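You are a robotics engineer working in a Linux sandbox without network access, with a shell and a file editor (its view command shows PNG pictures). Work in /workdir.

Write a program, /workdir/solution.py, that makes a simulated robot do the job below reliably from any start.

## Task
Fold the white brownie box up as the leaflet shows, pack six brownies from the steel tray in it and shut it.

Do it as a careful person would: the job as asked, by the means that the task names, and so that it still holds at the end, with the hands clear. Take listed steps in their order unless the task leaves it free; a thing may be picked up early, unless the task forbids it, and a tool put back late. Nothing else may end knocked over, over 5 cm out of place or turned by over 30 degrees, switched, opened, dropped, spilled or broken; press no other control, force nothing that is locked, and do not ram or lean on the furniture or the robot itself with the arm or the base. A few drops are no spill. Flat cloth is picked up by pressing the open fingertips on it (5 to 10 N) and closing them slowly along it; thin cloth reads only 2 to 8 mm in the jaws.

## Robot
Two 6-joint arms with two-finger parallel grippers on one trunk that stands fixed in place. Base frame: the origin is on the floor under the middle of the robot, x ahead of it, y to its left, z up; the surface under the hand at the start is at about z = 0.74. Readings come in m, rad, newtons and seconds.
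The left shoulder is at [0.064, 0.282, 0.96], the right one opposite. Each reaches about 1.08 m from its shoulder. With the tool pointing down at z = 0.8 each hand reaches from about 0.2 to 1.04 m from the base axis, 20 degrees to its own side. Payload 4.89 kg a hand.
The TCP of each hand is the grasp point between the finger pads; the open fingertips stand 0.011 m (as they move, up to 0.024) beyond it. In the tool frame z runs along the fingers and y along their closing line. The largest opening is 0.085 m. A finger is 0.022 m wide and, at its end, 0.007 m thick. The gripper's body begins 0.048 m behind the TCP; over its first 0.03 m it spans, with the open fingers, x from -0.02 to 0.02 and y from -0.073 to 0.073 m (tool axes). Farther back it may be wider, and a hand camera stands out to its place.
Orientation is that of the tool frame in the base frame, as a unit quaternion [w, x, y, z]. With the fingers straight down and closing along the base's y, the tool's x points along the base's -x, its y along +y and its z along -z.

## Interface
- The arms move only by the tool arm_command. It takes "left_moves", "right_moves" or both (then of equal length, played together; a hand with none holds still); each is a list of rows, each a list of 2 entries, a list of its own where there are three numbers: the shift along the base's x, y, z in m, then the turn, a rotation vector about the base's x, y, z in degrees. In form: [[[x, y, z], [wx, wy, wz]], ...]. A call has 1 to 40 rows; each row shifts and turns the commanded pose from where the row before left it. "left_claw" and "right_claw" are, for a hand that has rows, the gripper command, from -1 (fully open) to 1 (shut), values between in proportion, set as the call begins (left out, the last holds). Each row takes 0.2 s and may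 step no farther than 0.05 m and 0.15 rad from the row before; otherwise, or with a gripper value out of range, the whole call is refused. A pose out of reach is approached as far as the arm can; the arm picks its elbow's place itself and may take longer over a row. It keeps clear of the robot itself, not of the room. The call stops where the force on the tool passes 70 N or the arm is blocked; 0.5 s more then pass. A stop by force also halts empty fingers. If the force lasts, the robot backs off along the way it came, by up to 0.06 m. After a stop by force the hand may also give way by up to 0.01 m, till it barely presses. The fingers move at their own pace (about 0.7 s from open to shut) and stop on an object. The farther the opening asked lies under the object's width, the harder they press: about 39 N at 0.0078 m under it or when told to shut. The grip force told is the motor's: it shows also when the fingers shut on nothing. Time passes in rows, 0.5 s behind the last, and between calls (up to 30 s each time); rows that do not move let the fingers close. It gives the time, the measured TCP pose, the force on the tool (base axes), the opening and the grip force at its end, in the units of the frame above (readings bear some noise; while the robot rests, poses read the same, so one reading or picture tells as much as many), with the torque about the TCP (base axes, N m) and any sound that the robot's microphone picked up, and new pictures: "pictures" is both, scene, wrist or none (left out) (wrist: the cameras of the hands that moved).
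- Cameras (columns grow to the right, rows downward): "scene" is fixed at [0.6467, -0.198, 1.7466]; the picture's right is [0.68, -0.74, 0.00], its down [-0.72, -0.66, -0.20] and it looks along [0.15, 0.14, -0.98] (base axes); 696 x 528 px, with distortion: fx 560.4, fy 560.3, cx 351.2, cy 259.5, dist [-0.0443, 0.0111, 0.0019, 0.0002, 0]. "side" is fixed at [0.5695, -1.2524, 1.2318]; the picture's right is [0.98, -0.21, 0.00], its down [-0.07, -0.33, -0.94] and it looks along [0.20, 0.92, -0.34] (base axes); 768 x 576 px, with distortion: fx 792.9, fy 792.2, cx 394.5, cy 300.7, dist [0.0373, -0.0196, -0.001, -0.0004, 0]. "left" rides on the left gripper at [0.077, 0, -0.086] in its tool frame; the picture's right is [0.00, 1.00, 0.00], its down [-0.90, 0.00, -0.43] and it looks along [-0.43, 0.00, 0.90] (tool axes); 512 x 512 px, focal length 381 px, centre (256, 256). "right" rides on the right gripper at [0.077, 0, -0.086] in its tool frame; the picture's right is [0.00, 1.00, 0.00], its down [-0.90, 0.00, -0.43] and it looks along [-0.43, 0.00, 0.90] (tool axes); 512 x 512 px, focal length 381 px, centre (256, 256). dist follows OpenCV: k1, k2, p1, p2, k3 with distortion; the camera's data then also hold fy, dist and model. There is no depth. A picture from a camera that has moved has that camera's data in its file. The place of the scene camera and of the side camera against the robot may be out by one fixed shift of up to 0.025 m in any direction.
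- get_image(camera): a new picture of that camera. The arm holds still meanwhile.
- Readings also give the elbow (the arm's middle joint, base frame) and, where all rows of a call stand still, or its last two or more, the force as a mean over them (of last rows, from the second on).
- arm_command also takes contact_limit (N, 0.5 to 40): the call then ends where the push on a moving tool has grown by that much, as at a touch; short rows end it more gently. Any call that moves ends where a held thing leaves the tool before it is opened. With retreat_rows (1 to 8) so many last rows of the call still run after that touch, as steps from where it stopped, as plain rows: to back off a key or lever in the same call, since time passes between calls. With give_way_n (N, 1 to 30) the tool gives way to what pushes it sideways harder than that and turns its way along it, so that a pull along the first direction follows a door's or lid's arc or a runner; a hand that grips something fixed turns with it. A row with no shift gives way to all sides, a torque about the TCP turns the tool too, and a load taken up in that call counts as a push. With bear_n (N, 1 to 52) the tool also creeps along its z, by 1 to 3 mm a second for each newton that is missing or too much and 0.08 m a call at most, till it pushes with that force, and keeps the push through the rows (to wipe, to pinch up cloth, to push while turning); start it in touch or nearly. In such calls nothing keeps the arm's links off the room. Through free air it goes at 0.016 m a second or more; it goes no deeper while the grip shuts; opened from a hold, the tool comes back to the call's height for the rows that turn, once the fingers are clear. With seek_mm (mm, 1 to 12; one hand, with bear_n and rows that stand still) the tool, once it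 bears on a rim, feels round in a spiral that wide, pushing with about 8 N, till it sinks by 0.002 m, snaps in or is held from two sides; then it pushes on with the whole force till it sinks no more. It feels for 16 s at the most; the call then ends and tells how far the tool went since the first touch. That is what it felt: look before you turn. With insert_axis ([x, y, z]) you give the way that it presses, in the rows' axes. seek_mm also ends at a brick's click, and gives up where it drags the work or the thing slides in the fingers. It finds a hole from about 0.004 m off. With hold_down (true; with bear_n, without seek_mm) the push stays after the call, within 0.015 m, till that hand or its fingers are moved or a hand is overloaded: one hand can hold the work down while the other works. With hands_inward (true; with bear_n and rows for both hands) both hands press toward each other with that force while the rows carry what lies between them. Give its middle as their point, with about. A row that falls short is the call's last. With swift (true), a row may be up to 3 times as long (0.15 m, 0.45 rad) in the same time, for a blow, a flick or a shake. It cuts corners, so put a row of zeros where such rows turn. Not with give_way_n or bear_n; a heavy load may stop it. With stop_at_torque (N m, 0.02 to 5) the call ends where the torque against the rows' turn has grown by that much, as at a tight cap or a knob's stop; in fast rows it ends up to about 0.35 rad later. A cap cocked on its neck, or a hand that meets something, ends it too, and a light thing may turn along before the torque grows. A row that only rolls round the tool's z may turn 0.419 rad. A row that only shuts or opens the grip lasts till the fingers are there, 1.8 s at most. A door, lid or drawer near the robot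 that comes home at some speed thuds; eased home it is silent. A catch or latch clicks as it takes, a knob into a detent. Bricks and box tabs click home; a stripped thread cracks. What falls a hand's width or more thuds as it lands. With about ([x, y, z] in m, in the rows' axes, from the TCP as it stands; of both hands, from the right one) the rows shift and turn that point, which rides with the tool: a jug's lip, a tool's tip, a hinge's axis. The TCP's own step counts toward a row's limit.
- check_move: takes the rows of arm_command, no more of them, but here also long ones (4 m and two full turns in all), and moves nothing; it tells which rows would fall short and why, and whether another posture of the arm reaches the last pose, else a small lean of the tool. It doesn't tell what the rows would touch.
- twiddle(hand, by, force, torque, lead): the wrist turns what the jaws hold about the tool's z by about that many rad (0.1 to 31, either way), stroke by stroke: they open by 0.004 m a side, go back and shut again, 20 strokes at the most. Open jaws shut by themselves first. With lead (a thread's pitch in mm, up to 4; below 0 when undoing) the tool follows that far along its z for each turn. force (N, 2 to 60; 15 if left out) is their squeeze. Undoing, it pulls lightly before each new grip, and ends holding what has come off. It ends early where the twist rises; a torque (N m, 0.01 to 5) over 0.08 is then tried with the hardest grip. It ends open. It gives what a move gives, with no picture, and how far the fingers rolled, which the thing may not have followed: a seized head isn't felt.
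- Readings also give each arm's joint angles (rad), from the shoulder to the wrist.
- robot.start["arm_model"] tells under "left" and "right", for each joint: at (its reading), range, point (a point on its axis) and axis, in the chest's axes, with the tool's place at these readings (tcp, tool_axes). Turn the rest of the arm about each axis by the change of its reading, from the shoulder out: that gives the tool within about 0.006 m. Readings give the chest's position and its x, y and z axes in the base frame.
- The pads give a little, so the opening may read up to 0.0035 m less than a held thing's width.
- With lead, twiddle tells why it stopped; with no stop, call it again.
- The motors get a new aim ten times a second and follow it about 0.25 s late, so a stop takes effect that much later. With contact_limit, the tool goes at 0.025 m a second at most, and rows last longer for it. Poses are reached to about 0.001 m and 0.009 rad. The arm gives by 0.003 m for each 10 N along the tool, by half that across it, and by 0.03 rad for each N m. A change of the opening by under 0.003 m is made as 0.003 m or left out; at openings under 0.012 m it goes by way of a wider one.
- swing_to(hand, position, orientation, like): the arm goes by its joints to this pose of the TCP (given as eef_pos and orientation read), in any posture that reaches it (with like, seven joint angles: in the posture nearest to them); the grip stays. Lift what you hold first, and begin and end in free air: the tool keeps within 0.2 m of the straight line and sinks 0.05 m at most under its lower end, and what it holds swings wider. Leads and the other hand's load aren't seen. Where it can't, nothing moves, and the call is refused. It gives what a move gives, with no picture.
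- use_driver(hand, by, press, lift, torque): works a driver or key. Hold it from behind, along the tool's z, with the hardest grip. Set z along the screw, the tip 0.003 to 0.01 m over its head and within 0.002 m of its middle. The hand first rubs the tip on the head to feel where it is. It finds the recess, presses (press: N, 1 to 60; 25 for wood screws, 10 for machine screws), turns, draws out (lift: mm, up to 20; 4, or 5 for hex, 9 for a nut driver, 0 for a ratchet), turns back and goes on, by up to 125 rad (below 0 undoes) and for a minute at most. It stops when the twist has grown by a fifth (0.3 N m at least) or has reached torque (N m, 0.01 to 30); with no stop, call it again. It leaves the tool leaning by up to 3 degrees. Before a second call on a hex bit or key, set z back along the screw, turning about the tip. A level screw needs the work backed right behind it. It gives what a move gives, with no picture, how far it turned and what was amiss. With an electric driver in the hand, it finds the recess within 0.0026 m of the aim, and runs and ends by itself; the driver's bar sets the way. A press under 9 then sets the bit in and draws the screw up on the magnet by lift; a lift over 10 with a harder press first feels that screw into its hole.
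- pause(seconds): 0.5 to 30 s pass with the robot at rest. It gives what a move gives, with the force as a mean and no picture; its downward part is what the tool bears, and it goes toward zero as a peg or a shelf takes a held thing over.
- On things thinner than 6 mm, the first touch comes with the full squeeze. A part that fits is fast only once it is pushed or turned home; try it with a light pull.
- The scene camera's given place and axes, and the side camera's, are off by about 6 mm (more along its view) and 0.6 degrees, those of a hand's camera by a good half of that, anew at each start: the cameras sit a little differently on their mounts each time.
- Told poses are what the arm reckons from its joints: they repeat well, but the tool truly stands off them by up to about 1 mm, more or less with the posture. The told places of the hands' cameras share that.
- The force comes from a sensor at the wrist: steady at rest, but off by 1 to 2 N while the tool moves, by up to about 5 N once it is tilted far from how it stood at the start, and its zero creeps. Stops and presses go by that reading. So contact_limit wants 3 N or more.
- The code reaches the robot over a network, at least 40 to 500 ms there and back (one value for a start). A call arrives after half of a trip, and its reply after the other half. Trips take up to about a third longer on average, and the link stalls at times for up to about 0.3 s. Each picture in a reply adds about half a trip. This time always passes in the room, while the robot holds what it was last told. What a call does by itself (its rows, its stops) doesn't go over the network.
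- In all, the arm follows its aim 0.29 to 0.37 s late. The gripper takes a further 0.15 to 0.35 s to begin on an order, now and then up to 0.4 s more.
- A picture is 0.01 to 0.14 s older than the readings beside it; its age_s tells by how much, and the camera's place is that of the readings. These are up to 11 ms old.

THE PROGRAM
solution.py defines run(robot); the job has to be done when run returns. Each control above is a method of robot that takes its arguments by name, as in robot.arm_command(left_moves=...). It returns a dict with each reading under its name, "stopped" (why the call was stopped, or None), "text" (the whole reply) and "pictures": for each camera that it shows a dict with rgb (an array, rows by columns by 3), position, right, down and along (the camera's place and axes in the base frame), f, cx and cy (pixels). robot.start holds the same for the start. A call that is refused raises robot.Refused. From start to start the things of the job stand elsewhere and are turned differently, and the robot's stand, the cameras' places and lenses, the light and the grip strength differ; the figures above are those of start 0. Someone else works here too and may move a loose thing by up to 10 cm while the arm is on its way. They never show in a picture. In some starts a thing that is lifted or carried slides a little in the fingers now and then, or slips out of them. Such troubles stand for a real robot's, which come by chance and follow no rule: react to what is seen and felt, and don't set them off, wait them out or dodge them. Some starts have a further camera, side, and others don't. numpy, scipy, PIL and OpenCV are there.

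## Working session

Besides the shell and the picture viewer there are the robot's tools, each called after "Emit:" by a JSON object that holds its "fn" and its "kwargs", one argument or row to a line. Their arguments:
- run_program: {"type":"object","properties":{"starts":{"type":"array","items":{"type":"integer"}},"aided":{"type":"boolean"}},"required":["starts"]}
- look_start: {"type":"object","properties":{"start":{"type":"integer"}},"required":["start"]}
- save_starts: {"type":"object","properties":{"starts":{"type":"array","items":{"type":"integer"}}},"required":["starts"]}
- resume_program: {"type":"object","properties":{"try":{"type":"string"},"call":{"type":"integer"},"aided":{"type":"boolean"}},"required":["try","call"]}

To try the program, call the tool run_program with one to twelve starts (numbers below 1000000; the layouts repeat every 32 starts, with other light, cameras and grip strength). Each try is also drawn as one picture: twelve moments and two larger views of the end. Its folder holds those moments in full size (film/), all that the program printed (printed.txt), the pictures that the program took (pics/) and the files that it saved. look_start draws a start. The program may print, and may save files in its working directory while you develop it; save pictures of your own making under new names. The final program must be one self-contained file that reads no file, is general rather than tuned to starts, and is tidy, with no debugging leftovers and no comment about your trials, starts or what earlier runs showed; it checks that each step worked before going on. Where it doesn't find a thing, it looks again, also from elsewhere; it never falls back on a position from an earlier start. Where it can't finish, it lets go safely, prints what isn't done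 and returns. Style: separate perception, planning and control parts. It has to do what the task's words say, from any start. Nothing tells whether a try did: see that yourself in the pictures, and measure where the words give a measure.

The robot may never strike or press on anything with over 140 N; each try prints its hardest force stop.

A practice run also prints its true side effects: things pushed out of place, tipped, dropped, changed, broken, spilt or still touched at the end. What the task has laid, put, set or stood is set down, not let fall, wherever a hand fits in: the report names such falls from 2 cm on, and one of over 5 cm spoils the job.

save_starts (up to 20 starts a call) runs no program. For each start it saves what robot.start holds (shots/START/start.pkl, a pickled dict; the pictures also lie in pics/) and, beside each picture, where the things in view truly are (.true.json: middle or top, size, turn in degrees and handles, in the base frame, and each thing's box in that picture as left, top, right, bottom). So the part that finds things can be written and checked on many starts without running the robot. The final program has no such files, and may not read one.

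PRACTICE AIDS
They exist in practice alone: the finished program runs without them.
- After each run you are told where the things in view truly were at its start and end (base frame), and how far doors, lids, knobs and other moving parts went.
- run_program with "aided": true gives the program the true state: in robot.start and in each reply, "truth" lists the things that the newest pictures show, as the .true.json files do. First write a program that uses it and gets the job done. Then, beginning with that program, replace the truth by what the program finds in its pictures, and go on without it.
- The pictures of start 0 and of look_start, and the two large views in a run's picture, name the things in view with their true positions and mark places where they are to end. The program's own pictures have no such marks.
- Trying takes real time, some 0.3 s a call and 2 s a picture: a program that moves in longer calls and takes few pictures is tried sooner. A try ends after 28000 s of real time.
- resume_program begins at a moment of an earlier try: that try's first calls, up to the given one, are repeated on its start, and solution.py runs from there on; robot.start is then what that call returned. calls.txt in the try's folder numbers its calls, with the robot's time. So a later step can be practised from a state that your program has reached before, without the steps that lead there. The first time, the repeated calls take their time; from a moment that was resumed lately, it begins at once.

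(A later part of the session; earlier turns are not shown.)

```bash
cd /workdir && cat src/a_model.py src/b_see.py src/z_dev.py
```

```text
"""Fold a brownie box from its flat blank, pack six brownies in it and shut it.

The file has five parts: the models of box and robot, perception, planning, control, and the job.
Lengths are in metres and angles in degrees.

Box frame: the origin is on the table under the middle of the box's floor, v points to the front
wall, z up, and u = v x z to the far side wall (the near one faces the robot).
"""
import re
from collections import namedtuple
from contextlib import suppress
from itertools import product, starmap

import cv2
import numpy as np
from scipy.optimize import least_squares
from scipy.spatial.transform import Rotation

# ======================================================================================
# Models
# ======================================================================================

U, V, Z = np.eye(3)
HANDS = ("left", "right")


class Failure(Exception):
    """A step of the job could not be done."""


def vec(*values):
    return np.array(values, float)


def unit(vector):
    return vector / np.linalg.norm(vector, axis=-1, keepdims=True)


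def sin(angle):
    return np.sin(np.radians(angle))


def cos(angle):
    return np.cos(np.radians(angle))


def tan(angle):
    return np.tan(np.radians(angle))


def wrap(angle, period=360.0):
    return (angle + period / 2) % period - period / 2


def turn(axis, angle):
    return cv2.Rodrigues(np.radians(angle) * np.asarray(axis, float))[0]


class Pose:
    """A rigid placement; pose @ other maps another pose, or points, out of its frame."""

    def __init__(self, p=(0, 0, 0), R=np.eye(3)):
        self.p, self.R = np.array(p, float), np.array(R, float)

    @classmethod
    def flat(cls, x, y, z, yaw):
        return cls((x, y, z), turn(Z, yaw))

    @classmethod
    def about(cls, point, axis, angle):
        R = turn(axis, angle)
        return cls(point - R @ point, R)

    def __matmul__(self, other):
        if isinstance(other, Pose):
            return Pose(self.R @ other.p + self.p, self.R @ other.R)
        return np.asarray(other) @ self.R.T + self.p

    def inverse(self):
        return Pose(-self.R.T @ self.p, self.R.T)

    def shifted(self, by):
        return Pose(self.p + by, self.R)

    @property
    def yaw(self):
        return np.degrees(np.arctan2(self.R[1, 0], self.R[0, 0]))


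def distance(a, b):
    return np.linalg.norm(a.p - b.p)


TABLE_HEIGHT = 0.74
WORK_AREA = (0.8, -0.15)     # middle of the part of the table that is searched first
CARD = 0.0028            # thickness of the board
SIDE_U = 0.0865          # crease of a side wall
SIDE_HEIGHT = 0.0522
EAR_V = 0.0883           # crease of an ear
WALL_V = 0.0917          # creases of the front wall and the back wall
WALL_HEIGHT = 0.053
WALL_TOP = 0.0068        # strip between the front wall and the inner wall
INNER_START = WALL_V + WALL_HEIGHT + WALL_TOP
INNER_HEIGHT = 0.0502
LID_LENGTH = 0.173
LID_START = -WALL_V - WALL_HEIGHT
LID_END = LID_START - LID_LENGTH
WING_U = 0.082           # crease of a lid wing
WING_HEIGHT = 0.0445
FLAP_HEIGHT = 0.0427
BROWNIE = vec(0.036, 0.036, 0.019)
BROWNIE_COUNT = 6
TRAY = vec(0.22, 0.13)
TRAY_FLOOR = 0.004
SIGN = {"near": -1, "far": 1}

# An outline runs round the panel in the flat blank; "cut" tells which of its edges are free.
Panel = namedtuple("Panel", "parent pivot axis outline cut")


def make_panels():
    def panel(parent, pivot, outward, outline, creases=(0,)):
        cut = [k not in creases for k in range(len(outline))]
        return Panel(parent, vec(*pivot, CARD / 2), np.cross(outward, Z), np.array(outline), cut)

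    def strip(half, v0, v1, end_half=None):
        end_half = end_half or half
        return [(-half, v0), (half, v0), (end_half, v1), (-end_half, v1)]

    top = WALL_V + WALL_HEIGHT
    inner, end, tip = top + WALL_TOP, top + WALL_TOP + INNER_HEIGHT, top + LID_LENGTH
    tab = [(0.0805, end), (0.065, end), (0.062, end + 0.003), (0.033, end + 0.003), (0.030, end)]
    panels = {
        "floor": panel(None, (0, 0), V, strip(SIDE_U, -WALL_V, WALL_V), range(4)),
        "front wall": panel("floor", (0, WALL_V), V, strip(0.0875, WALL_V, top), (0, 2)),
        "wall top": panel("front wall", (0, top), V, strip(0.083, top, inner), (0, 2)),
        "inner wall": panel("wall top", (0, inner), V, [(-0.083, inner), (0.083, inner)]
                            + tab + [(-u, v) for u, v in tab[::-1]]),
        "back wall": panel("floor", (0, -WALL_V), -V, strip(SIDE_U, -WALL_V, -top), (0, 2)),
        "lid": panel("back wall", (0, -top), -V, strip(WING_U, -top, -tip), range(4)),
        "flap": panel("lid", (0, -tip), -V, strip(0.077, -tip, -tip - FLAP_HEIGHT, 0.0655)),
    }
    rim = SIDE_U + SIDE_HEIGHT
    side = [(SIDE_U, -EAR_V), (SIDE_U, EAR_V), (rim, EAR_V), (rim, -EAR_V)]
    ear = [(0.0888, EAR_V), (0.137, EAR_V), (0.137, 0.127), (0.127, 0.147), (0.0888, 0.147)]
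    wing = [(WING_U, -0.3085), (WING_U, -0.150), (0.090, -0.1515), (0.099, -0.157),
            (0.106, -0.164), (0.117, -0.180), (0.1265, -0.199), (0.1265, -0.292)]
    for name, s in SIGN.items():
        panels[f"{name} side"] = panel("floor", (s * SIDE_U, 0), s * U, side * vec(s, 1), (0, 1, 3))
        panels[f"{name} wing"] = panel("lid", (s * WING_U, 0), s * U, wing * vec(s, 1))
        for place, e in (("front", 1), ("back", -1)):
            panels[f"{name} {place} ear"] = panel(f"{name} side", (0, e * EAR_V), e * V,
                                                  ear * vec(s, e))
    return panels


PANELS = make_panels()


def panel_poses(folds):
    """For each panel, the pose that takes it from the flat blank to the folded box."""
    poses = {None: Pose()}
    for name, panel in PANELS.items():
        poses[name] = poses[panel.parent] @ Pose.about(panel.pivot, panel.axis, folds.get(name, 0))
    return poses


def carried_by(name):
    """The panel and all that hang on it."""
    names = [name]
    for other, panel in PANELS.items():
        if panel.parent in names:
            names.append(other)
    return names


def side_of(name):
    """The sign of u at a side wall, an ear or a wing."""
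    return SIGN[name.split()[0]]


MAX_OPENING = 0.085
FINGER_HALF_WIDTH = 0.011
FINGER_END = 0.007       # thickness of a finger at its end
FINGER_BACK = 0.013      # and from 6 mm behind its end on
CAMERA = Pose((0.077, 0, -0.086), [[0, -0.903, -0.43], [1, 0, 0], [0, -0.43, 0.903]])
WRIST_HULLS = [list(product((-0.06, 0.05), (-0.06, 0.06), (-0.07, -0.35))),
               list(product((0.04, 0.105), (-0.03, 0.03), (-0.075, -0.14)))]


def tip_length(opening):
    """How far the fingertips stand beyond the TCP; the fingers swing on links."""
    return np.sqrt(0.057 ** 2 - (opening / 2 - 0.006) ** 2) - 0.0328


def finger_points(opening):
    """Points along the edges of both fingers, in the tool frame."""
    heights = np.arange(0, 0.0481, 0.001)
    backs = np.interp(heights, [0.005, 0.007, 0.038, 0.048],
                      [FINGER_END, FINGER_BACK, FINGER_BACK, 0.031])
    return np.array([(x, s * (opening / 2 + y), tip_length(opening) - h)
                     for h, back in zip(heights, backs) for y in (0, back)
                     for x in (-FINGER_HALF_WIDTH, FINGER_HALF_WIDTH) for s in (-1, 1)])


def finger_hulls(opening):
    """Corner points of bodies that enclose the fingers, in the tool frame."""
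    tip, inner = tip_length(opening), opening / 2 - 0.004
    parts = (((tip + 0.005, inner, inner + 0.021), (tip - 0.04, inner, inner + 0.021)),
             ((tip - 0.036, inner, inner + 0.04), (-0.075, 0, 0.075)))
    return [[(x, s * y, z) for z, *ys in part for y in ys for x in (-0.02, 0.018)]
            for part in parts for s in (-1, 1)]


class Arm:
    """The link lengths of one arm, to tell what it reaches."""

    def __init__(self, start, hand):
        model = start["arm_model"][hand]
        points, across = np.array(model["point"]), np.array(model["axis"][1])
        in_plane = points - np.outer(points @ across, across)
        self.shoulder = points[0] + start["chest position"]
        self.length = sum(np.linalg.norm(in_plane[b] - in_plane[a]) for a, b in ((1, 3), (3, 4)))
        self.offset = (points[5] - points[0]) @ across
        self.link = abs((points[6] - points[5]) @ model["axis"][5])
        self.tool = abs((model["tcp"] - points[5]) @ model["axis"][6])

    def spare(self, pose):
        """How much farther the arm could stretch when its TCP is at this pose."""
        wrist = pose.p - self.tool * pose.R[:, 2] - self.shoulder
        pan = np.arctan2(wrist[1], wrist[0]) - np.arcsin(self.offset / np.hypot(*wrist[:2]))
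        across = vec(-np.sin(pan), np.cos(pan), 0)
        joint = wrist - self.offset * across - self.link * unit(np.cross(pose.R[:, 2], across))
        return self.length - np.linalg.norm(joint)


# ======================================================================================
# Perception
# ======================================================================================

class View:
    """A picture of a hand camera. The mount (a shift and a turn) corrects its told place."""

    def __init__(self, picture, hand, mount, bodies):
        self.hand, self.rgb, self.f = hand, np.asarray(picture["rgb"]), picture["f"]
        self.centre = vec(picture["cx"], picture["cy"]) - 0.5
        self.told = Pose(picture["position"],
                         np.column_stack([picture[k] for k in ("right", "down", "along")]))
        self.set_mount(mount)
        smooth = cv2.GaussianBlur(self.rgb.astype(np.float32), (0, 0), 0.6)
        self.log = np.log(smooth + 12)
        # Card, wood and the brown cut edges differ most in blue.
        self.blue = np.ascontiguousarray(self.log[..., 2])
        # Set against red, blue tells a cut edge from a shadow.
        self.pallor = (3 * self.blue - 2 * self.log[..., 0]) / 8
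        # The flutes in a cut edge are the only fine pattern on the box.
        corners = cv2.cornerMinEigenVal(np.ascontiguousarray(self.log[..., 0]), 3)
        self.flutes = np.clip(np.sqrt(abs(corners)) / 0.08 - 0.15, 0, 1.5)
        self.clear = np.ones(self.rgb.shape[:2], np.float32)
        for corners in bodies:
            self.hide(corners)

    def set_mount(self, mount):
        self.pose = self.told @ Pose(mount[:3], turn(mount[3:], 1))

    def hide(self, corners):
        """Leaves out the part of the picture that a body with these corners covers."""
        if ((corners - self.pose.p) @ self.pose.R[:, 2]).max() > 0.01:
            cv2.fillConvexPoly(self.clear, cv2.convexHull(self.project(corners).astype(np.int32)), 0)

    def project(self, points):
        local = (points - self.pose.p) @ self.pose.R
        return self.f * local[..., :2] / np.maximum(local[..., 2:], 0.01) + self.centre

    def on_level(self, pixels, z):
        """Where the rays through these pixels meet the level z."""
        flat = (np.asarray(pixels, float) - self.centre) / self.f
        rays = np.concatenate([flat, np.ones_like(flat[..., :1])], -1) @ self.pose.R.T
        return self.pose.p + rays * (z - self.pose.p[2]) / rays[..., 2:]

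    def sample(self, image, pixels):
        """The image's values at these pixels; nan outside the picture or on the fingers."""
        if not pixels.size:
            return np.zeros(pixels.shape[:-1])
        grid = pixels.reshape(-1, pixels.shape[-2], 2).astype(np.float32)
        values = cv2.remap(image, grid, None, cv2.INTER_LINEAR)
        values[cv2.remap(self.clear, grid, None, cv2.INTER_LINEAR) < 0.99] = np.nan
        return values.reshape(pixels.shape[:-1])


def inside_outline(points, outline):
    a, b = outline, np.roll(outline, -1, 0)
    x, y = points[:, :1], points[:, 1:2]
    spans = (a[:, 1] > y) != (b[:, 1] > y)
    crossing = a[:, 0] + (y - a[:, 1]) * (b[:, 0] - a[:, 0]) / (b[:, 1] - a[:, 1] + 1e-12)
    return (spans & (x < crossing)).sum(1) % 2 == 1


def rim_of(panel, spacing=0.005):
    """Points round a flat panel, the outward direction at each, and whether the edge is cut."""
    points, outward, cut = [], [], []
    for a, b, is_cut in zip(panel.outline, np.roll(panel.outline, -1, 0), panel.cut):
        count = int(np.linalg.norm(b - a) / spacing)
        normal = np.cross(unit(vec(*(b - a), 0)), Z)
        if inside_outline(((a + b) / 2 + 0.0005 * normal[:2])[None], panel.outline)[0]:
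            normal = -normal
        bulge = 0 if is_cut else CARD / 2 * normal
        points += [vec(*(a + (b - a) * (k + 0.5) / count), CARD / 2) + bulge for k in range(count)]
        outward += [normal] * count
        cut += [is_cut] * count
    return np.array(points), np.array(outward), np.array(cut)


RIMS = {name: rim_of(panel) for name, panel in PANELS.items()}


def first_card(eye, targets, poses):
    """How far from the eye the line to each target first meets a panel (inf where it doesn't)."""
    nearest = np.full(len(targets), np.inf)
    rays = unit(targets - eye)
    for name, panel in PANELS.items():
        origin, along = poses[name].inverse() @ eye, rays @ poses[name].R
        length = (CARD / 2 - origin[2]) / (along[:, 2] + 1e-12)
        hit = inside_outline(origin + along * length[:, None], panel.outline) & (length > 0)
        nearest[hit] = np.minimum(nearest, length)[hit]
    return nearest


def visible_edges(folds, eye, names=PANELS):
    """Where white card ends: points, directions across, and whether a cut edge begins there."""
    poses = panel_poses(folds)
    parts = []
    for name in names:
        (points, outward, cut), pose = RIMS[name], poses[name]
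        points, outward, normal = pose @ points, outward @ pose.R.T, pose.R[:, 2]
        rays = unit(points - eye)
        away = np.outer(np.sign(rays @ normal), normal)
        dark = cut & ((rays * outward).sum(1) < -0.3)
        across = unit(np.cross(rays, np.cross(outward, normal)))
        across *= np.sign((across * (outward + away * dark[:, None])).sum(1, keepdims=True))
        parts.append((points - away * CARD / 2, across, dark))
        parts.append(((points + away * CARD / 2)[dark], -across[dark], dark[dark]))
    points, across, dark = (np.concatenate(column) for column in zip(*parts))
    in_sight = first_card(eye, points, poses) > np.linalg.norm(points - eye, axis=1) - 0.004
    card_before, card_beyond = (np.isfinite(first_card(eye, points + by * across, poses))
                                for by in (-0.002, 0.004))
    keep = in_sight & card_before & (dark | ~card_beyond)
    return points[keep], across[keep], dark[keep]


def edge_contrast(view, image, points, across, reach):
    """How much darker the image gets across each edge point, from -1 to 1 (nan: unseen)."""
    pixels = view.project(points)
    normals = unit(view.project(points + 0.001 * across) - pixels)
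    before, beyond = (view.sample(image, pixels + by * normals) for by in (-reach, reach))
    return np.clip((before - beyond) / 0.25, -1, 1)


def edge_flutes(view, points, across):
    """How clearly the flutes of a cut edge show just across each edge point."""
< truncated lines 361-364 >
... box, folds, names):
    """The share of the box's expected edges that the picture shows."""
    points, across, dark = visible_edges(folds, box.inverse() @ view.pose.p, names)
    points, across = box @ points, across @ box.R.T
    contrast = edge_contrast(view, view.blue, points, across, 2.0)
    strength = np.maximum(contrast, dark * edge_flutes(view, points, across))
    return np.sum(strength > 0.4) / max(np.isfinite(strength).sum(), 50)


def search_box(view, box, folds, names, span, yaw_span, step):
    """The placement within the spans round a guess that fits the picture best."""
    edges = visible_edges(folds, box.inverse() @ view.pose.p, names)
    points, across, dark = (column[np.linspace(0, len(column) - 1, 110).astype(int)] for column in edges)
    probes = np.stack([points + by * across for by in (-step, CARD / 2, step)])
    blur = 0.4 * step * view.f / np.linalg.norm(view.pose.p - box.p)
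    blue, flutes = (cv2.GaussianBlur(image, (0, 0), blur) for image in (view.blue, view.flutes))
    ticks = np.arange(-span, span + 1e-6, step)
    shifts = np.array([(x, y, 0) for x in ticks for y in ticks if np.hypot(x, y) <= span + 1e-6])
    best = (-np.inf, box)
    for yaw in np.linspace(-yaw_span, yaw_span, 2 * int(yaw_span / (330 * step)) + 3):
        turned = Pose.flat(*box.p, box.yaw + yaw)
        inner, middle, outer = (view.sample(image, view.project(probe + shifts[:, None]))
                                for image, probe in zip((blue, flutes, blue), turned @ probes))
        score = np.nansum(np.clip(np.where(dark, middle, inner - outer), -0.3, 0.3), 1)
        if score.max() > best[0]:
            best = (score.max(), turned.shifted(shifts[score.argmax()]))
    return best[1]


def locate_edges(view, image, points, across, reach, least=0.04):
    """Matches edge points with the steepest fall in the image nearby: points, pixels, normals."""
    pixels = view.project(points)
    normals = unit(view.project(points + 0.001 * across) - pixels)
    offsets = np.arange(-reach - 1, reach + 1.01, 0.25)
    profile = view.sample(image, pixels[:, None] + offsets[:, None] * normals[:, None])
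    whole = np.isfinite(profile).all(1)
    fall = np.nan_to_num(profile[:, :-4] - profile[:, 4:])
    offsets = offsets[2:-2]
    peak = (fall * (1 - 0.3 * (offsets / reach) ** 2)).argmax(1)
    height = fall[np.arange(len(peak)), peak]
    weight = np.maximum(fall - height[:, None] / 2, 0) * (abs(offsets - offsets[peak, None]) < 1.6)
    found = (weight @ offsets) / (weight.sum(1) + 1e-9)
    keep = whole & (height > least) & (abs(found) < reach)
    return points[keep], (pixels + found[:, None] * normals)[keep], normals[keep]


def fit_box(views, box, folds, names=PANELS, mounts=None, reaches=(6, 3, 2)):
    """Refines the box's place on its edges. Given mounts (by hand) are refined too, in place."""
    hands = sorted({view.hand for view in views}) if mounts else []
    usual = np.tile([0.003] * 3 + [0.3] * 3, len(hands))
    state = np.concatenate([box.p[:2], [box.yaw]] + [mounts[hand] for hand in hands])
    table = box.p[2]

    def apply(values):
        for k, hand in enumerate(hands):
            mounts[hand] = values[3 + 6 * k:9 + 6 * k].copy()
        for view in views if hands else ():
            view.set_mount(mounts[view.hand])
        return Pose.flat(values[0], values[1], table, values[2])

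    def misfit(values, matches):
        placed = apply(values)
        errors = [((view.project(placed @ points) - pixels) * normals).sum(1)
                  for view, points, pixels, normals in matches]
        return np.concatenate(errors + [0.6 * values[3:] / usual])

    for reach in reaches:
        matches = []
        for view in views:
            points, across, _ = visible_edges(folds, box.inverse() @ view.pose.p, names)
            image = np.exp(view.blue - np.percentile(view.blue[::4, ::4], 90))
            points, pixels, normals = locate_edges(view, image, box @ points, across @ box.R.T, reach)
            matches.append((view, box.inverse() @ points, pixels, normals))
        if sum(len(match[1]) for match in matches) < 20:
            break
        state = least_squares(misfit, state, args=(matches,), loss="cauchy", f_scale=reach / 3,
                              x_scale=np.r_[0.003, 0.003, 1, usual], max_nfev=15).x
        box = apply(state)
    return box


def measure_fold(views, box, folds, name, low, high, names):
    """The angle of a crease that puts these panels where they are seen; None if they aren't."""
    def agreement(angle):
        total = weight = 0
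        for view in views:
            eye = box.inverse() @ view.pose.p
            points, across, dark = visible_edges({**folds, name: angle}, eye, names)
            points, across = box @ points, across @ box.R.T
            contrast = edge_contrast(view, view.pallor, points, across, 1.5)
            flutes = edge_flutes(view, points, across)
            values = np.where(dark, flutes + np.maximum(contrast, 0), contrast)
            total += np.nansum((1 + dark) * values)
            weight += np.sum((1 + dark) * np.isfinite(values))
        return total / (weight + 12)

    coarse = max(np.arange(low, high + 0.1, 2), key=agreement)
    score, angle = max((agreement(a), a) for a in coarse + np.arange(-1.4, 1.5, 0.7))
    self_score[0] = score  #DEV
    # An upright panel shows its flutes from above; a low one may be white on a pale floor.
    return angle if score > np.interp(angle, [60, 75], [0.12, 0.35]) else None


def grid_of(xs, ys, z):
    return np.stack(np.broadcast_arrays(xs[:, None], ys, z), -1)


def find_table_edge(view, box):
    """The x of the table's near edge, where the wood's colour ends; None if it isn't seen."""
    xs = np.arange(0.45, view.pose.p[0] + 0.03, 0.001)
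    ys = box.p[1] + np.arange(-0.6, 0.4, 0.005)
    grid = grid_of(xs, ys, box.p[2])
    warmth = view.sample(view.log[..., 0] - view.log[..., 2], view.project(grid))
    for shift in (-0.008, 0.008):
        local = box.inverse() @ (grid.reshape(-1, 3) + shift * U)
        for panel in PANELS.values():
            warmth[inside_outline(local, panel.outline).reshape(warmth.shape)] = np.nan
    rise = warmth[4:] - warmth[:-4]
    score = np.nansum(np.minimum(rise, 0.6), 1) / np.maximum(np.isfinite(rise).sum(1), 25)
    return xs[score.argmax() + 2] if score.max() > 0.12 else None


def cocoa_map(view, grid):
    """For each point of a grid, how much the picture has a brownie's hue there, from 0 to 1."""
    # In this mix of the colours steel, card and wood look alike, lit or in shadow.
    hue = view.log @ np.float32([2, -2.75, 0.75])
    hue = view.sample(hue, view.project(grid))
    return np.clip((hue - np.nanmedian(hue) - 0.08) / 0.16, 0, 1)


def square_pattern(yaw, step):
    """A brownie's top as 1 in a frame of -1, both scaled by their areas."""
    ticks = np.arange(-round(0.033 / step), round(0.033 / step) + 1) * step
    x, y = ticks[:, None], ticks
    out = np.maximum(abs(x * cos(yaw) + y * sin(yaw)), abs(y * cos(yaw) - x * sin(yaw))) - BROWNIE[0] / 2
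    top, whole = (np.clip(0.5 - (out - margin) / step, 0, 1) for margin in (0, 0.006))
    return np.float32(top / top.sum() - (whole - top) / (whole - top).sum())


def find_brownies(view, level, centre, span=0.2):
    """The places of the brownies that lie in full view on this level, round a centre."""
    step, yaws = 0.001, np.arange(-45, 45, 3)
    ticks = np.arange(-span, span, step)
    grid = grid_of(centre[0] + ticks, centre[1] + ticks, level)
    # Only over a brownie's footprint does its hue show both at its foot and at its top.
    cocoa = np.minimum(*(cocoa_map(view, grid + height * Z) for height in (0.005, BROWNIE[2])))
    scores = np.array([cv2.filter2D(np.nan_to_num(cocoa), -1, square_pattern(yaw, step))
                       for yaw in yaws])
    best, found = scores.max(0), []
    while best.max() > 0.55:
        i, j = np.unravel_index(best.argmax(), best.shape)
        radius = np.linalg.norm(grid - grid[i, j], axis=-1)
        if np.isfinite(cocoa[radius < 0.024]).mean() > 0.95:
            found.append(Pose.flat(*grid[i, j], yaws[scores[:, i, j].argmax()]))
        best[radius < 0.028] = 0
    return found


def sees_held_brownie(view, tool):
    """Whether a brownie's hue shows between the fingertips of the hand that took the view."""
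    ticks = np.arange(-0.06, 0.06, 0.002)
    grid = grid_of(ticks, ticks, tip_length(BROWNIE[0]) - 0.014)
    return np.nanmean(cocoa_map(view, tool @ grid)[abs(grid[..., :2]).max(-1) < 0.009]) > 0.1


def looks_shut(view, box):
    """No brownie shows, and both side walls' rims do: a raised lid or a stray wing hides them."""
    for s in SIGN.values():
        rim = grid_of(s * SIDE_U + np.arange(-2, 3) * 0.001, np.arange(0, 0.075, 0.002), SIDE_HEIGHT)
        if not np.percentile(view.sample(view.flutes, view.project(box @ rim)), 25, 1).max() > 0.15:
            return False
    return not find_brownies(view, box.p[2] + CARD, box.p, 0.12)




# ---------------- development tail ----------------
import pickle as _pk, time as _tm, traceback as _tb, sys as _sys, os as _os
np.set_printoptions(precision=4, suppress=True, linewidth=200)
_log = open('log.txt', 'w'); _t0 = _tm.time(); _S = dict(n=0, truth={}, box=None, job=None, shown={}, views=0)
def note(*a): print(*a, file=_log, flush=True)
_NAMES = {'right': 'near', 'left': 'far'}
def _short(n): return ''.join(w[0] for w in n.split()) if ' ' in n else n
def _take(r):
    for x in r.get('truth') or []:
        if x['name'] == 'white brownie box': _S['box'] = x
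        elif 'now' in x: _S['truth'][' '.join(_NAMES.get(w, w) for w in x['name'].split()[3:])] = x['now']
    _S['brownies'] = [x for x in r.get('truth') or [] if x['name'] == 'brownie']
class _Proxy:
    def __init__(s, robot): s.r = robot; s.start = robot.start; s.Refused = robot.Refused
    def __getattr__(s, name):
        def call(**kw):
            r = getattr(s.r, name)(**kw); _S['n'] += 1; _take(r); job = _S['job']
            f = _sys._getframe(1); chain = []
            while f:
                if isinstance(f.f_locals.get('self'), Job) and f.f_code.co_name not in ('go', 'w', '<lambda>', 'rise', 'descend'): chain.append(f.f_code.co_name)
                f = f.f_back
            if name != 'arm_command': return r
            o = ['#%d %.0fs %s' % (_S['n'], r['t'], chain[0] if chain else '')]
            for h in HANDS:
                if h + '_moves' not in kw and np.linalg.norm(np.subtract(r[h + '_wrist_force'], _S['shown'].get(h, 0))) > 5: o.append('%s:F(%.0f %.0f %.0f)' % (h[0], *r[h + '_wrist_force'])); _S['shown'][h] = r[h + '_wrist_force']
                if h + '_moves' in kw:
                    _S['shown'][h] = r[h + '_wrist_force']
                    p = job.box.inverse() @ np.array(r[h + '_eef_pos']) * 1000
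                    o.append('%s(%.0f %.0f %.1f) F(%.0f %.0f %.0f) w%.1f' % (h[0].upper(), *p, *r[h + '_wrist_force'], 1000 * r[h + '_grip_width']) + (' g%.1f' % r[h + '_grasp_force'] if r[h + '_grip_width'] > 0.001 and r[h + '_grasp_force'] > 0.6 else ''))
            b = _S['box']
            if b:
                e = 'B(%.0f %.0f %.0f y%.0f t%.0f)' % (*(1000 * (np.array(b['centre']) - job.box.p - [0, 0, .001])), wrap(b['yaw'] + 180 - job.box.yaw), b['tilt'])
                e = e.replace('-0 ', '0 ')
                if e != _S['shown'].get('B'): o.append(e); _S['shown']['B'] = e
            for k, v in _S['truth'].items():
                if abs(v - _S['shown'].get(k, 0)) > 1.5: o.append('%s=%.0f' % (_short(k), v)); _S['shown'][k] = v
            o += [l.replace('; the commanded pose is now the measured one', '')[:170] for l in r['text'].split('\n') if l and not l.startswith(('t:', 'left_', 'right_', 'chest')) and 'joints allow' not in l]
            note(*o)
            return r
        return call
def _wrap(cls, name, after):
    f = getattr(cls, name)
    def w(self, *a, **k):
        r = f(self, *a, **k); after(self, r, *a); return r
    setattr(cls, name, w)
def _keep(self, v, *a):
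    job = _S['job']; _S['views'] += 1
    _pk.dump(dict(pic=a[1]['pictures'][a[0]], hand=a[0], clear=v.clear.astype(bool), mount=self.mounts[a[0]], box=(job.box.p, job.box.R), folds=dict(job.folds), truth=dict(_S['truth']), tbox=_S['box'], brownies=_S.get('brownies')), open('v%03d.pkl' % _S['n'], 'wb'))
_wrap(Rig, 'view', _keep)
_mf = measure_fold
def measure_fold(views, box, folds, name, *a):
    r = _mf(views, box, folds, name, *a); note('   fold', name, '%.0f (%.2f)' % (-99 if r is None else r, self_score[0]), 'true', _S['truth'].get(name.replace('wing', 'lid wing').replace('flap', 'lid flap'))); return r
self_score = [0]
_bm = box_match
def box_match(view, box, *a):
    r = _bm(view, box, *a); b = _S['box']
    note('   match %.2f' % r, box.p[:2], '%.1f' % box.yaw, 'err', b and np.round(1000 * (box.p[:2] - b['centre'][:2]), 1)); return r
def snap(*cams):
    for c in cams or ('side',):
        try: _S['job'].rig.robot.get_image(camera=c)
        except Exception as e: note('no picture', e)
def _plain(x):
    if isinstance(x, Pose): return ('Pose', x.p, x.R)
    if isinstance(x, list): return [_plain(y) for y in x]
    return x
def _unplain(x):
    if isinstance(x, tuple) and x and isinstance(x[0], str) and x[0] == 'Pose': return Pose(*x[1:])
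    if isinstance(x, list): return [_unplain(y) for y in x]
    return x
def _save(job, name):
    _pk.dump(dict(job={k: _plain(v) for k, v in job.__dict__.items() if k != 'rig'}, mounts=job.rig.mounts, pressing=job.rig.pressing, clicks=job.rig.clicks, arms={h: a.__dict__ for h, a in job.rig.arms.items()}, n=_S['n'], truth=_S['truth']), open('state_%s.pkl' % name, 'wb'))
def run(robot):
    st = RESUME and _pk.load(open('/workdir/runs/%s/state_%s.pkl' % RESUME, 'rb'))
    if st: Arm.__init__ = lambda s, start, h: s.__dict__.update(st['arms'][h])
    job = _S['job'] = Job(_Proxy(robot)); _take(robot.start)
    todo = [s[0] if isinstance(s, tuple) else s for s in Job.STEPS]; names = [s.__name__ for s in todo]
    if st:
        job.__dict__.update({k: _unplain(v) for k, v in st['job'].items()}); job.rig.mounts = st['mounts']; job.rig.pressing = st.get('pressing', set()); job.rig.clicks = st.get('clicks', 0); _S['n'] = st['n']; _S['truth'] = {**st['truth'], **_S['truth']}
    try:
        for k in range(names.index(RESUME[1]) if st and RESUME[1] in names else names.index(FIRST) if FIRST else 0, len(names)):
            _save(job, names[k]); note('==', names[k], 'after call', _S['n'], 'real %.0f' % (_tm.time() - _t0))
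            job.do(todo[k])
            if names[k] == 'survey': note('edge', job.table_edge, 'mounts', job.rig.mounts)
            if names[k] == LAST: break
        _save(job, names[k + 1] if k + 1 < len(names) else 'end'); note('== end after call', _S['n'])
    except Exception:
        note(''.join(_tb.format_exc().splitlines(True)[-7:])); snap('side', 'scene')
    note('real %.0f' % (_tm.time() - _t0), {_short(k): round(v) for k, v in _S['truth'].items()})
```

```bash
cd /workdir && cat tools/build.py tools/ed.py tools/s.sh tools/q.sh; grep -n "def lift_far_side" -A22 backup/src_049/e_job.py; grep -n "def pin" -A14 backup/src_049/e_job.py | head -40
```

```text
import sys,pickle,glob
# build.py final | build.py dev [from=RUN:step] [first=step] [last=step]
src=''.join(open(f'/workdir/src/{n}.py').read().rstrip('\n')+'\n\n\n' for n in ('a_model','b_see','c_plan','d_control','e_job')).rstrip('\n')+'\n'
o=dict(a.split('=') for a in sys.argv[2:])
if sys.argv[1]=='dev':
    r=None
    if 'from' in o:
        n,s=o['from'].split(':'); d=glob.glob('/workdir/runs/%03d_start%s'%(int(n.split('_')[0]),(n.split('_')+['*'])[1]))[0]; r=(d.split('/')[-1],s)
        print('resume',r[0],'call',pickle.load(open(f'{d}/state_{s}.pkl','rb'))['n'])
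    if 'x' in o: src+='\n\n'+open('/workdir/src/x.py').read()+'\nJob.STEPS=Job.STEPS[:0]+(trial,)\n'
    src+='\nRESUME, FIRST, LAST = %r, %r, %r\n'%(r,o.get('first'),o.get('last'))+open('/workdir/src/z_dev.py').read()
else:
    src=''.join(l for l in src.splitlines(True) if not l.rstrip().endswith('#DEV'))
open('/workdir/solution.py','w').write(src); compile(src,'s','exec')
import re
def sub(f,a,b,n=1):
    p='/workdir/src/'+f+'.py'; s=open(p).read()
    assert a in s,('missing',a); assert n!=1 or s.count(a)==1,('many',a)
    open(p,'w').write(s.replace(a,b))
def put(f,code,after=None):
    """replace (or insert after `after`) each function/method in code"""
    p='/workdir/src/'+f+'.py'; s=open(p).read()
    code=code.strip('\n'); ind=re.match(' *',code).group()
    gap='\n\n' if ind else '\n\n\n'
    for part in re.split(r'\n+(?=%sdef )'%ind,code):
        name=re.match(r' *def (\w+)',part).group(1)
        def span(name):
            m=re.search(r'^%sdef %s\(.*\n(?:(?:%s +.*)?\n)*'%(ind,name,ind),s,re.M)
            return m and (m.start(),m.start()+len(m.group().rstrip('\n')))
        sp=span(name)
        if sp: s=s[:sp[0]]+part+s[sp[1]:]
        else:
            e=span(after)[1]; s=s[:e]+gap+part+s[e:]
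        after=name
    open(p,'w').write(s)
def drop(f,name,ind=''):
    p='/workdir/src/'+f+'.py'; s=open(p).read()
    m=re.search(r'^%sdef %s\(.*\n(?:(?:%s +.*)?\n)*'%(ind,name,ind),s,re.M)
    open(p,'w').write(s[:m.start()]+s[m.end():])
#!/bin/bash
# s.sh [run] : short summary
n=${1:-$(ls /workdir/runs | tail -1 | cut -d_ -f1)}
for d in /workdir/runs/${n}_*; do echo "$(basename $d) $(grep '^==' $d/log.txt | tail -1)"; grep '   fold' $d/log.txt | sed -E 's/   fold (.)[a-z]* ?(.?)[a-z]* ?([a-z]?)[a-z]* (-?[0-9]+) \(0?(.*)\) true (-?[0-9]*).*/\1\2\3 \4\/\6(\5)/' | tr '\n' ' '; echo; grep -E "stopped|reach|thud|Failure|Blocked|Error|RETRY" $d/log.txt | grep -v "held thing" | cut -c1-${2:-200}; cat $d/printed.txt | head -5; tail -1 $d/log.txt | tr -d "',"; done; date
#!/bin/bash
# q.sh run[_start] from-step [lines] [width]: log without the looking
r=${1%%_*}; s=${1#*_}; [ "$s" == "$1" ] && s='*'
sed -n "/== $2/,\$p" /workdir/runs/$(printf %03d $((10#$r)))_start$s/log.txt | grep -v "   match\|   fold\|look_from\| locate " | head -${3:-40} | cut -c1-${4:-150} | sed 's/ w0.0//g; s/(-0 /(0 /g; s/ -0\b/ 0/g'
205:    def lift_far_side(self, name):
206-        """The left hand tips the blank over the table's edge, so that the right gets under it."""
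207-        if name in self.folds:
208-            self.park_left()
209-            self.slide_to_edge()
210-        lifts = (far_side_lift(*lean) for lean in ((30, 0), (30, 42), (25, 42), (20, 45), (15, 45)))
211-        above, beside, ramp, *arc = self.within_reach("right", lifts)
212-        tipper = self.left_over(-0.115, 0.06)
213-        self.go(openings={"left": 0, "right": 0}, right=[above, beside.shifted(0.02 * Z)],
214-                left=self.hop("left", tipper.shifted(0.015 * Z), 0.08))
215-        self.go(SLOW, left=[tipper.shifted(vec(0.006, 0, -0.015))], right=[beside])
216-        self.go(SLOW, left=[self.here("left"), tipper.shifted(vec(0.008, 0, 0.005))], right=[ramp])
217-        self.box = self.box @ Pose(-TIPPING_SLIDE * U)
218-        self.pin("left", self.left_over(0, 0.055), 0.06, gap=0.012)
219-        self.go(STEADY, right=arc)
220-
221-    def crease_side(self, name):
222-        """Folds a side wall right over. The near one is off the table and is taken from below."""
223-        self.pin("left", self.left_over(0, 0.055), 0.1)
224-        arc = side_arc(name, -10, 140, 33) if name == "near side" else side_arc(name, 45, 140)
225-        beside = arc[0].shifted(0.016 * side_of(name) * U)
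226-        self.go(openings={"right": 0}, right=self.hop("right", beside.shifted(0.03 * Z), 0.11))
227-        self.go(STEADY, right=[beside] + arc)
49:    def pin(self, hand, pose, height, gap=0.004, force=30):
50-        """Pins the box to the table with the shut fingers at this pose, unless they do already."""
51-        if hand in self.rig.pressing and np.linalg.norm(self.here(hand).p - pose.p) < 0.015:
52-            return
53-        self.go(openings={hand: 0}, **{hand: self.hop(hand, pose.shifted((gap + 0.012) * Z), height)})
54-        self.go(SLOW, **{hand: [pose.shifted(gap * Z)]})
55-        self.rig.press_down(hand, force)
56-
57-    def park_left(self):
58-        self.go(left=self.hop("left", Pose(vec(0, 0.34, 0.22), axes()), 0.14))
59-
60-    # ---- looking and checking ----
61-
62-    def relocate(self, view, span=0.016, yaw_span=4, loose=()):
63-        """Finds the box in a view by the panels whose place is known; False if it isn't there."""
```

```bash
cd /workdir && ls runs | tail -8; for s in 3 8 26; do bash tools/q.sh 49_$s raise_sides 12 170; done
```

```text
047_start5
047_start8
048_start3
049_start13
049_start25
049_start26
049_start3
049_start8
== raise_sides after call 36 real 75
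#37 72s lift_far_side L(-119 73 41.7) F(-1 0 0) R(158 -62 47.4) F(0 0 2) B(0 0 0 y0 t0)
#38 74s lift_far_side L(-112 72 12.8) F(-1 0 1) R(159 -62 27.5) F(1 0 3) B(-2 0 11 y0 t13)
#39 76s lift_far_side L(-110 72 31.3) F(-1 -1 0) R(136 -62 27.0) F(0 0 2) B(-13 1 7 y0 t11)
#40 77s pin L(-3 67 50.8) F(0 -1 1) B(-2 1 6 y0 t9)
#41 79s pin L(-4 66 39.5) F(-1 -1 1) B(-2 1 5 y0 t9)
#42 80s pin L(-4 66 23.6) F(-5 -2 21) B(-4 0 1 y-2 t0) fs=14
#43 82s pin L(-4 66 23.1) F(-10 -2 30) B(-4 0 0 y-2 t0)
#44 87s lift_far_side R(132 -49 45.0) F(0 0 1) fs=47
#50 97s crease_side R(-165 -44 20.5) F(0 1 -1)
#51 102s crease_side l:F(-2 -2 28) R(-67 -45 52.5) F(-8 0 6) B(3 1 0 y1 t0) nbe=-4 ns=137 nfe=-4
#52 104s crease_side R(-58 -45 44.1) F(-17 -2 29) B(5 1 0 y2 t0) nbe=-44 ns=153 nfe=-44
== raise_sides after call 42 real 97
#43 82s lift_far_side L(-117 71 42.6) F(2 0 0) R(164 -45 49.3) F(0 1 0) B(1 1 0 y0 t0)
#44 83s lift_far_side L(-113 72 11.8) F(1 -1 0) R(163 -45 29.3) F(0 1 1) B(-1 1 13 y0 t15)
#45 85s lift_far_side L(-110 72 31.1) F(1 0 -1) R(142 -45 29.3) F(1 0 -1) B(-8 2 7 y1 t10)
#46 87s pin L(-3 66 51.9) F(2 0 0) B(4 2 7 y1 t9)
#47 88s pin L(-4 67 38.4) F(2 0 1) B(3 2 7 y1 t9)
#48 90s pin L(-3 66 24.9) F(-3 1 20) B(2 1 1 y0 t1) fs=20
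#49 92s pin L(-3 66 24.0) F(-3 3 29) B(2 1 0 y0 t0) fs=22
#50 96s lift_far_side R(131 -44 47.5) F(0 0 1) B(0 0 0 y-1 t0) fs=51
#56 107s crease_side R(-167 -45 19.5) F(0 -2 1)
#57 112s crease_side R(-67 -45 52.8) F(-7 -1 6) B(3 2 0 y0 t0) ns=137 nbe=-4 nfe=-4
#58 113s crease_side R(-57 -45 42.4) F(-12 0 21) B(4 2 0 y1 t0) ns=155 nbe=-54 nfe=-54
== raise_sides after call 42 real 95
#43 82s lift_far_side L(-119 72 42.0) F(0 -1 1) R(160 -61 48.9) F(1 -1 1) B(-1 0 1 y0 t0)
#44 83s lift_far_side L(-112 72 11.7) F(0 -1 2) R(160 -61 27.4) F(0 -1 1) B(-4 0 14 y0 t16)
#45 85s lift_far_side L(-110 71 32.0) F(0 -1 0) R(139 -61 28.4) F(1 -1 1) B(-8 1 9 y1 t12)
#46 87s pin L(-3 66 51.3) F(0 0 1) B(2 1 7 y1 t10)
#47 88s pin L(-3 66 39.0) F(0 -1 1) B(1 1 7 y1 t10)
#48 90s pin L(-3 66 25.4) F(-2 -1 21) B(-1 0 1 y0 t1) fs=19
#49 91s pin L(-3 66 24.2) F(-5 0 30) B(-1 0 0 y0 t0) fs=23
#50 95s lift_far_side R(131 -48 45.4) F(1 0 1) fs=51
#56 103s crease_side R(-167 -44 19.4) F(0 0 0)
#57 108s crease_side R(-66 -44 52.7) F(-8 -1 6) B(1 1 0 y1 t0) nbe=-6 ns=138 nfe=-6
#58 109s crease_side R(-57 -44 41.2) F(-8 -2 18) B(2 1 0 y2 t0) nbe=-64 ns=158 nfe=-64
```

```bash
cd /workdir && for d in runs/04[4-9]_*; do echo -n "$(basename $d) "; sed -n "/== raise_sides/,\$p" $d/log.txt | grep " pin " | sed -n 2p | cut -c1-100; done
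```

```text
044_start3 045_start3 046_start3 047_start1 #41 80s pin L(-3 66 38.5) F(0 0 1) w0.0 B(1 2 7 y1 t10)
047_start21 #41 73s pin L(-3 67 38.9) F(0 -1 -0) w0.0 B(2 1 6 y2 t9)
047_start26 #41 81s pin L(-3 66 39.4) F(1 -1 1) w0.0
047_start30 #41 88s pin L(-3 66 39.1) F(-1 -2 -1) w0.0 B(2 0 7 y0 t10)
047_start5 #41 79s pin L(-3 66 39.0) F(-1 0 -0) w0.0 B(2 1 7 y0 t10)
047_start8 #47 88s pin L(-3 66 38.6) F(1 0 0) w0.0
048_start3 049_start13 #41 94s pin L(-3 66 38.8) F(-0 -1 0) w0.0 B(1 1 7 y1 t10)
049_start25 #45 92s pin L(-3 67 39.6) F(1 -0 0) w0.0 B(3 2 7 y2 t9)
049_start26 #47 88s pin L(-3 66 39.0) F(0 -1 1) w0.0 B(1 1 7 y1 t10)
049_start3 #41 79s pin L(-4 66 39.5) F(-1 -1 1) w0.0 B(-2 1 5 y0 t9)
049_start8 #47 88s pin L(-4 67 38.4) F(2 -0 1) w0.0 B(3 2 7 y1 t9)
```

```bash
cd /workdir && awk 'length>100 {print FILENAME":"FNR": "$0}' src/[a-e]_*.py
```

```text
src/b_see.py:33:             cv2.fillConvexPoly(self.clear, cv2.convexHull(self.project(corners).astype(np.int32)), 0)
src/b_see.py:140:     points, across, dark = (column[np.linspace(0, len(column) - 1, 110).astype(int)] for column in edges)
src/b_see.py:199:             points, pixels, normals = locate_edges(view, image, box @ points, across @ box.R.T, reach)
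src/b_see.py:262:     out = np.maximum(abs(x * cos(yaw) + y * sin(yaw)), abs(y * cos(yaw) - x * sin(yaw))) - BROWNIE[0] / 2
src/b_see.py:296:         rim = grid_of(s * SIDE_U + np.arange(-2, 3) * 0.001, np.arange(0, 0.075, 0.002), SIDE_HEIGHT)
src/c_plan.py:105:         radius, overlap = (np.interp(angle, [90, 140], ends) for ends in ([SIDE_HEIGHT, 0.044], [0.018, 0]))
src/c_plan.py:164:     """The fingers on both sides of the lid or of one of its panels, come from the lid's free end."""
src/c_plan.py:181:     radius, overlap = (np.interp(angle, [90, 140], ends) for ends in ([WING_HEIGHT, 0.035], [0.018, 0]))
src/c_plan.py:182:     flat = against(name, {name: angle}, (s * (WING_U + radius), -0.222), axes(), (s * FINGER_HALF_WIDTH, 0, -overlap))
src/c_plan.py:217:     gaps += [abs(brownie.inverse() @ low)[:, :2].max(1).min() - BROWNIE[0] / 2 for brownie in brownies]
src/c_plan.py:225:         takes = (Pose.flat(*brownie.p, wrap(brownie.yaw, 90) + spin) @ hold for spin in (0, -90, 90))
src/c_plan.py:235:     radius, overlap = (np.interp(wall + flap, [40, 60], ends) for ends in ([FLAP_HEIGHT, 0.022], [0.022, 0.004]))
src/c_plan.py:236:     return against("flap", {"back wall": wall, "flap": flap}, (0, LID_END - radius), BEHIND, (0, FINGER_BACK, -overlap))
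src/d_control.py:17:     return [(b.p - a.p).tolist(), Rotation.from_matrix(b.R @ a.R.T).as_rotvec(degrees=True).tolist()]
src/d_control.py:28:         count = 1 + int(max(max(np.linalg.norm(shift) / (speed * ROW_TIME), np.linalg.norm(spin) / 8.4)
src/d_control.py:76:                 options[f"{hand}_claw"] = float(np.clip(1 - 2 * openings[hand] / MAX_OPENING, -1, 1))
src/d_control.py:82:             if stopped or np.linalg.norm(self.force(hand)) < 3 or ("bear_n" in options and hand in rows):
src/d_control.py:135:             self.command({hand: [STILL] * 5}, {}, bear_n=force, hold_down=True, insert_axis=[0, 0, -1])
```

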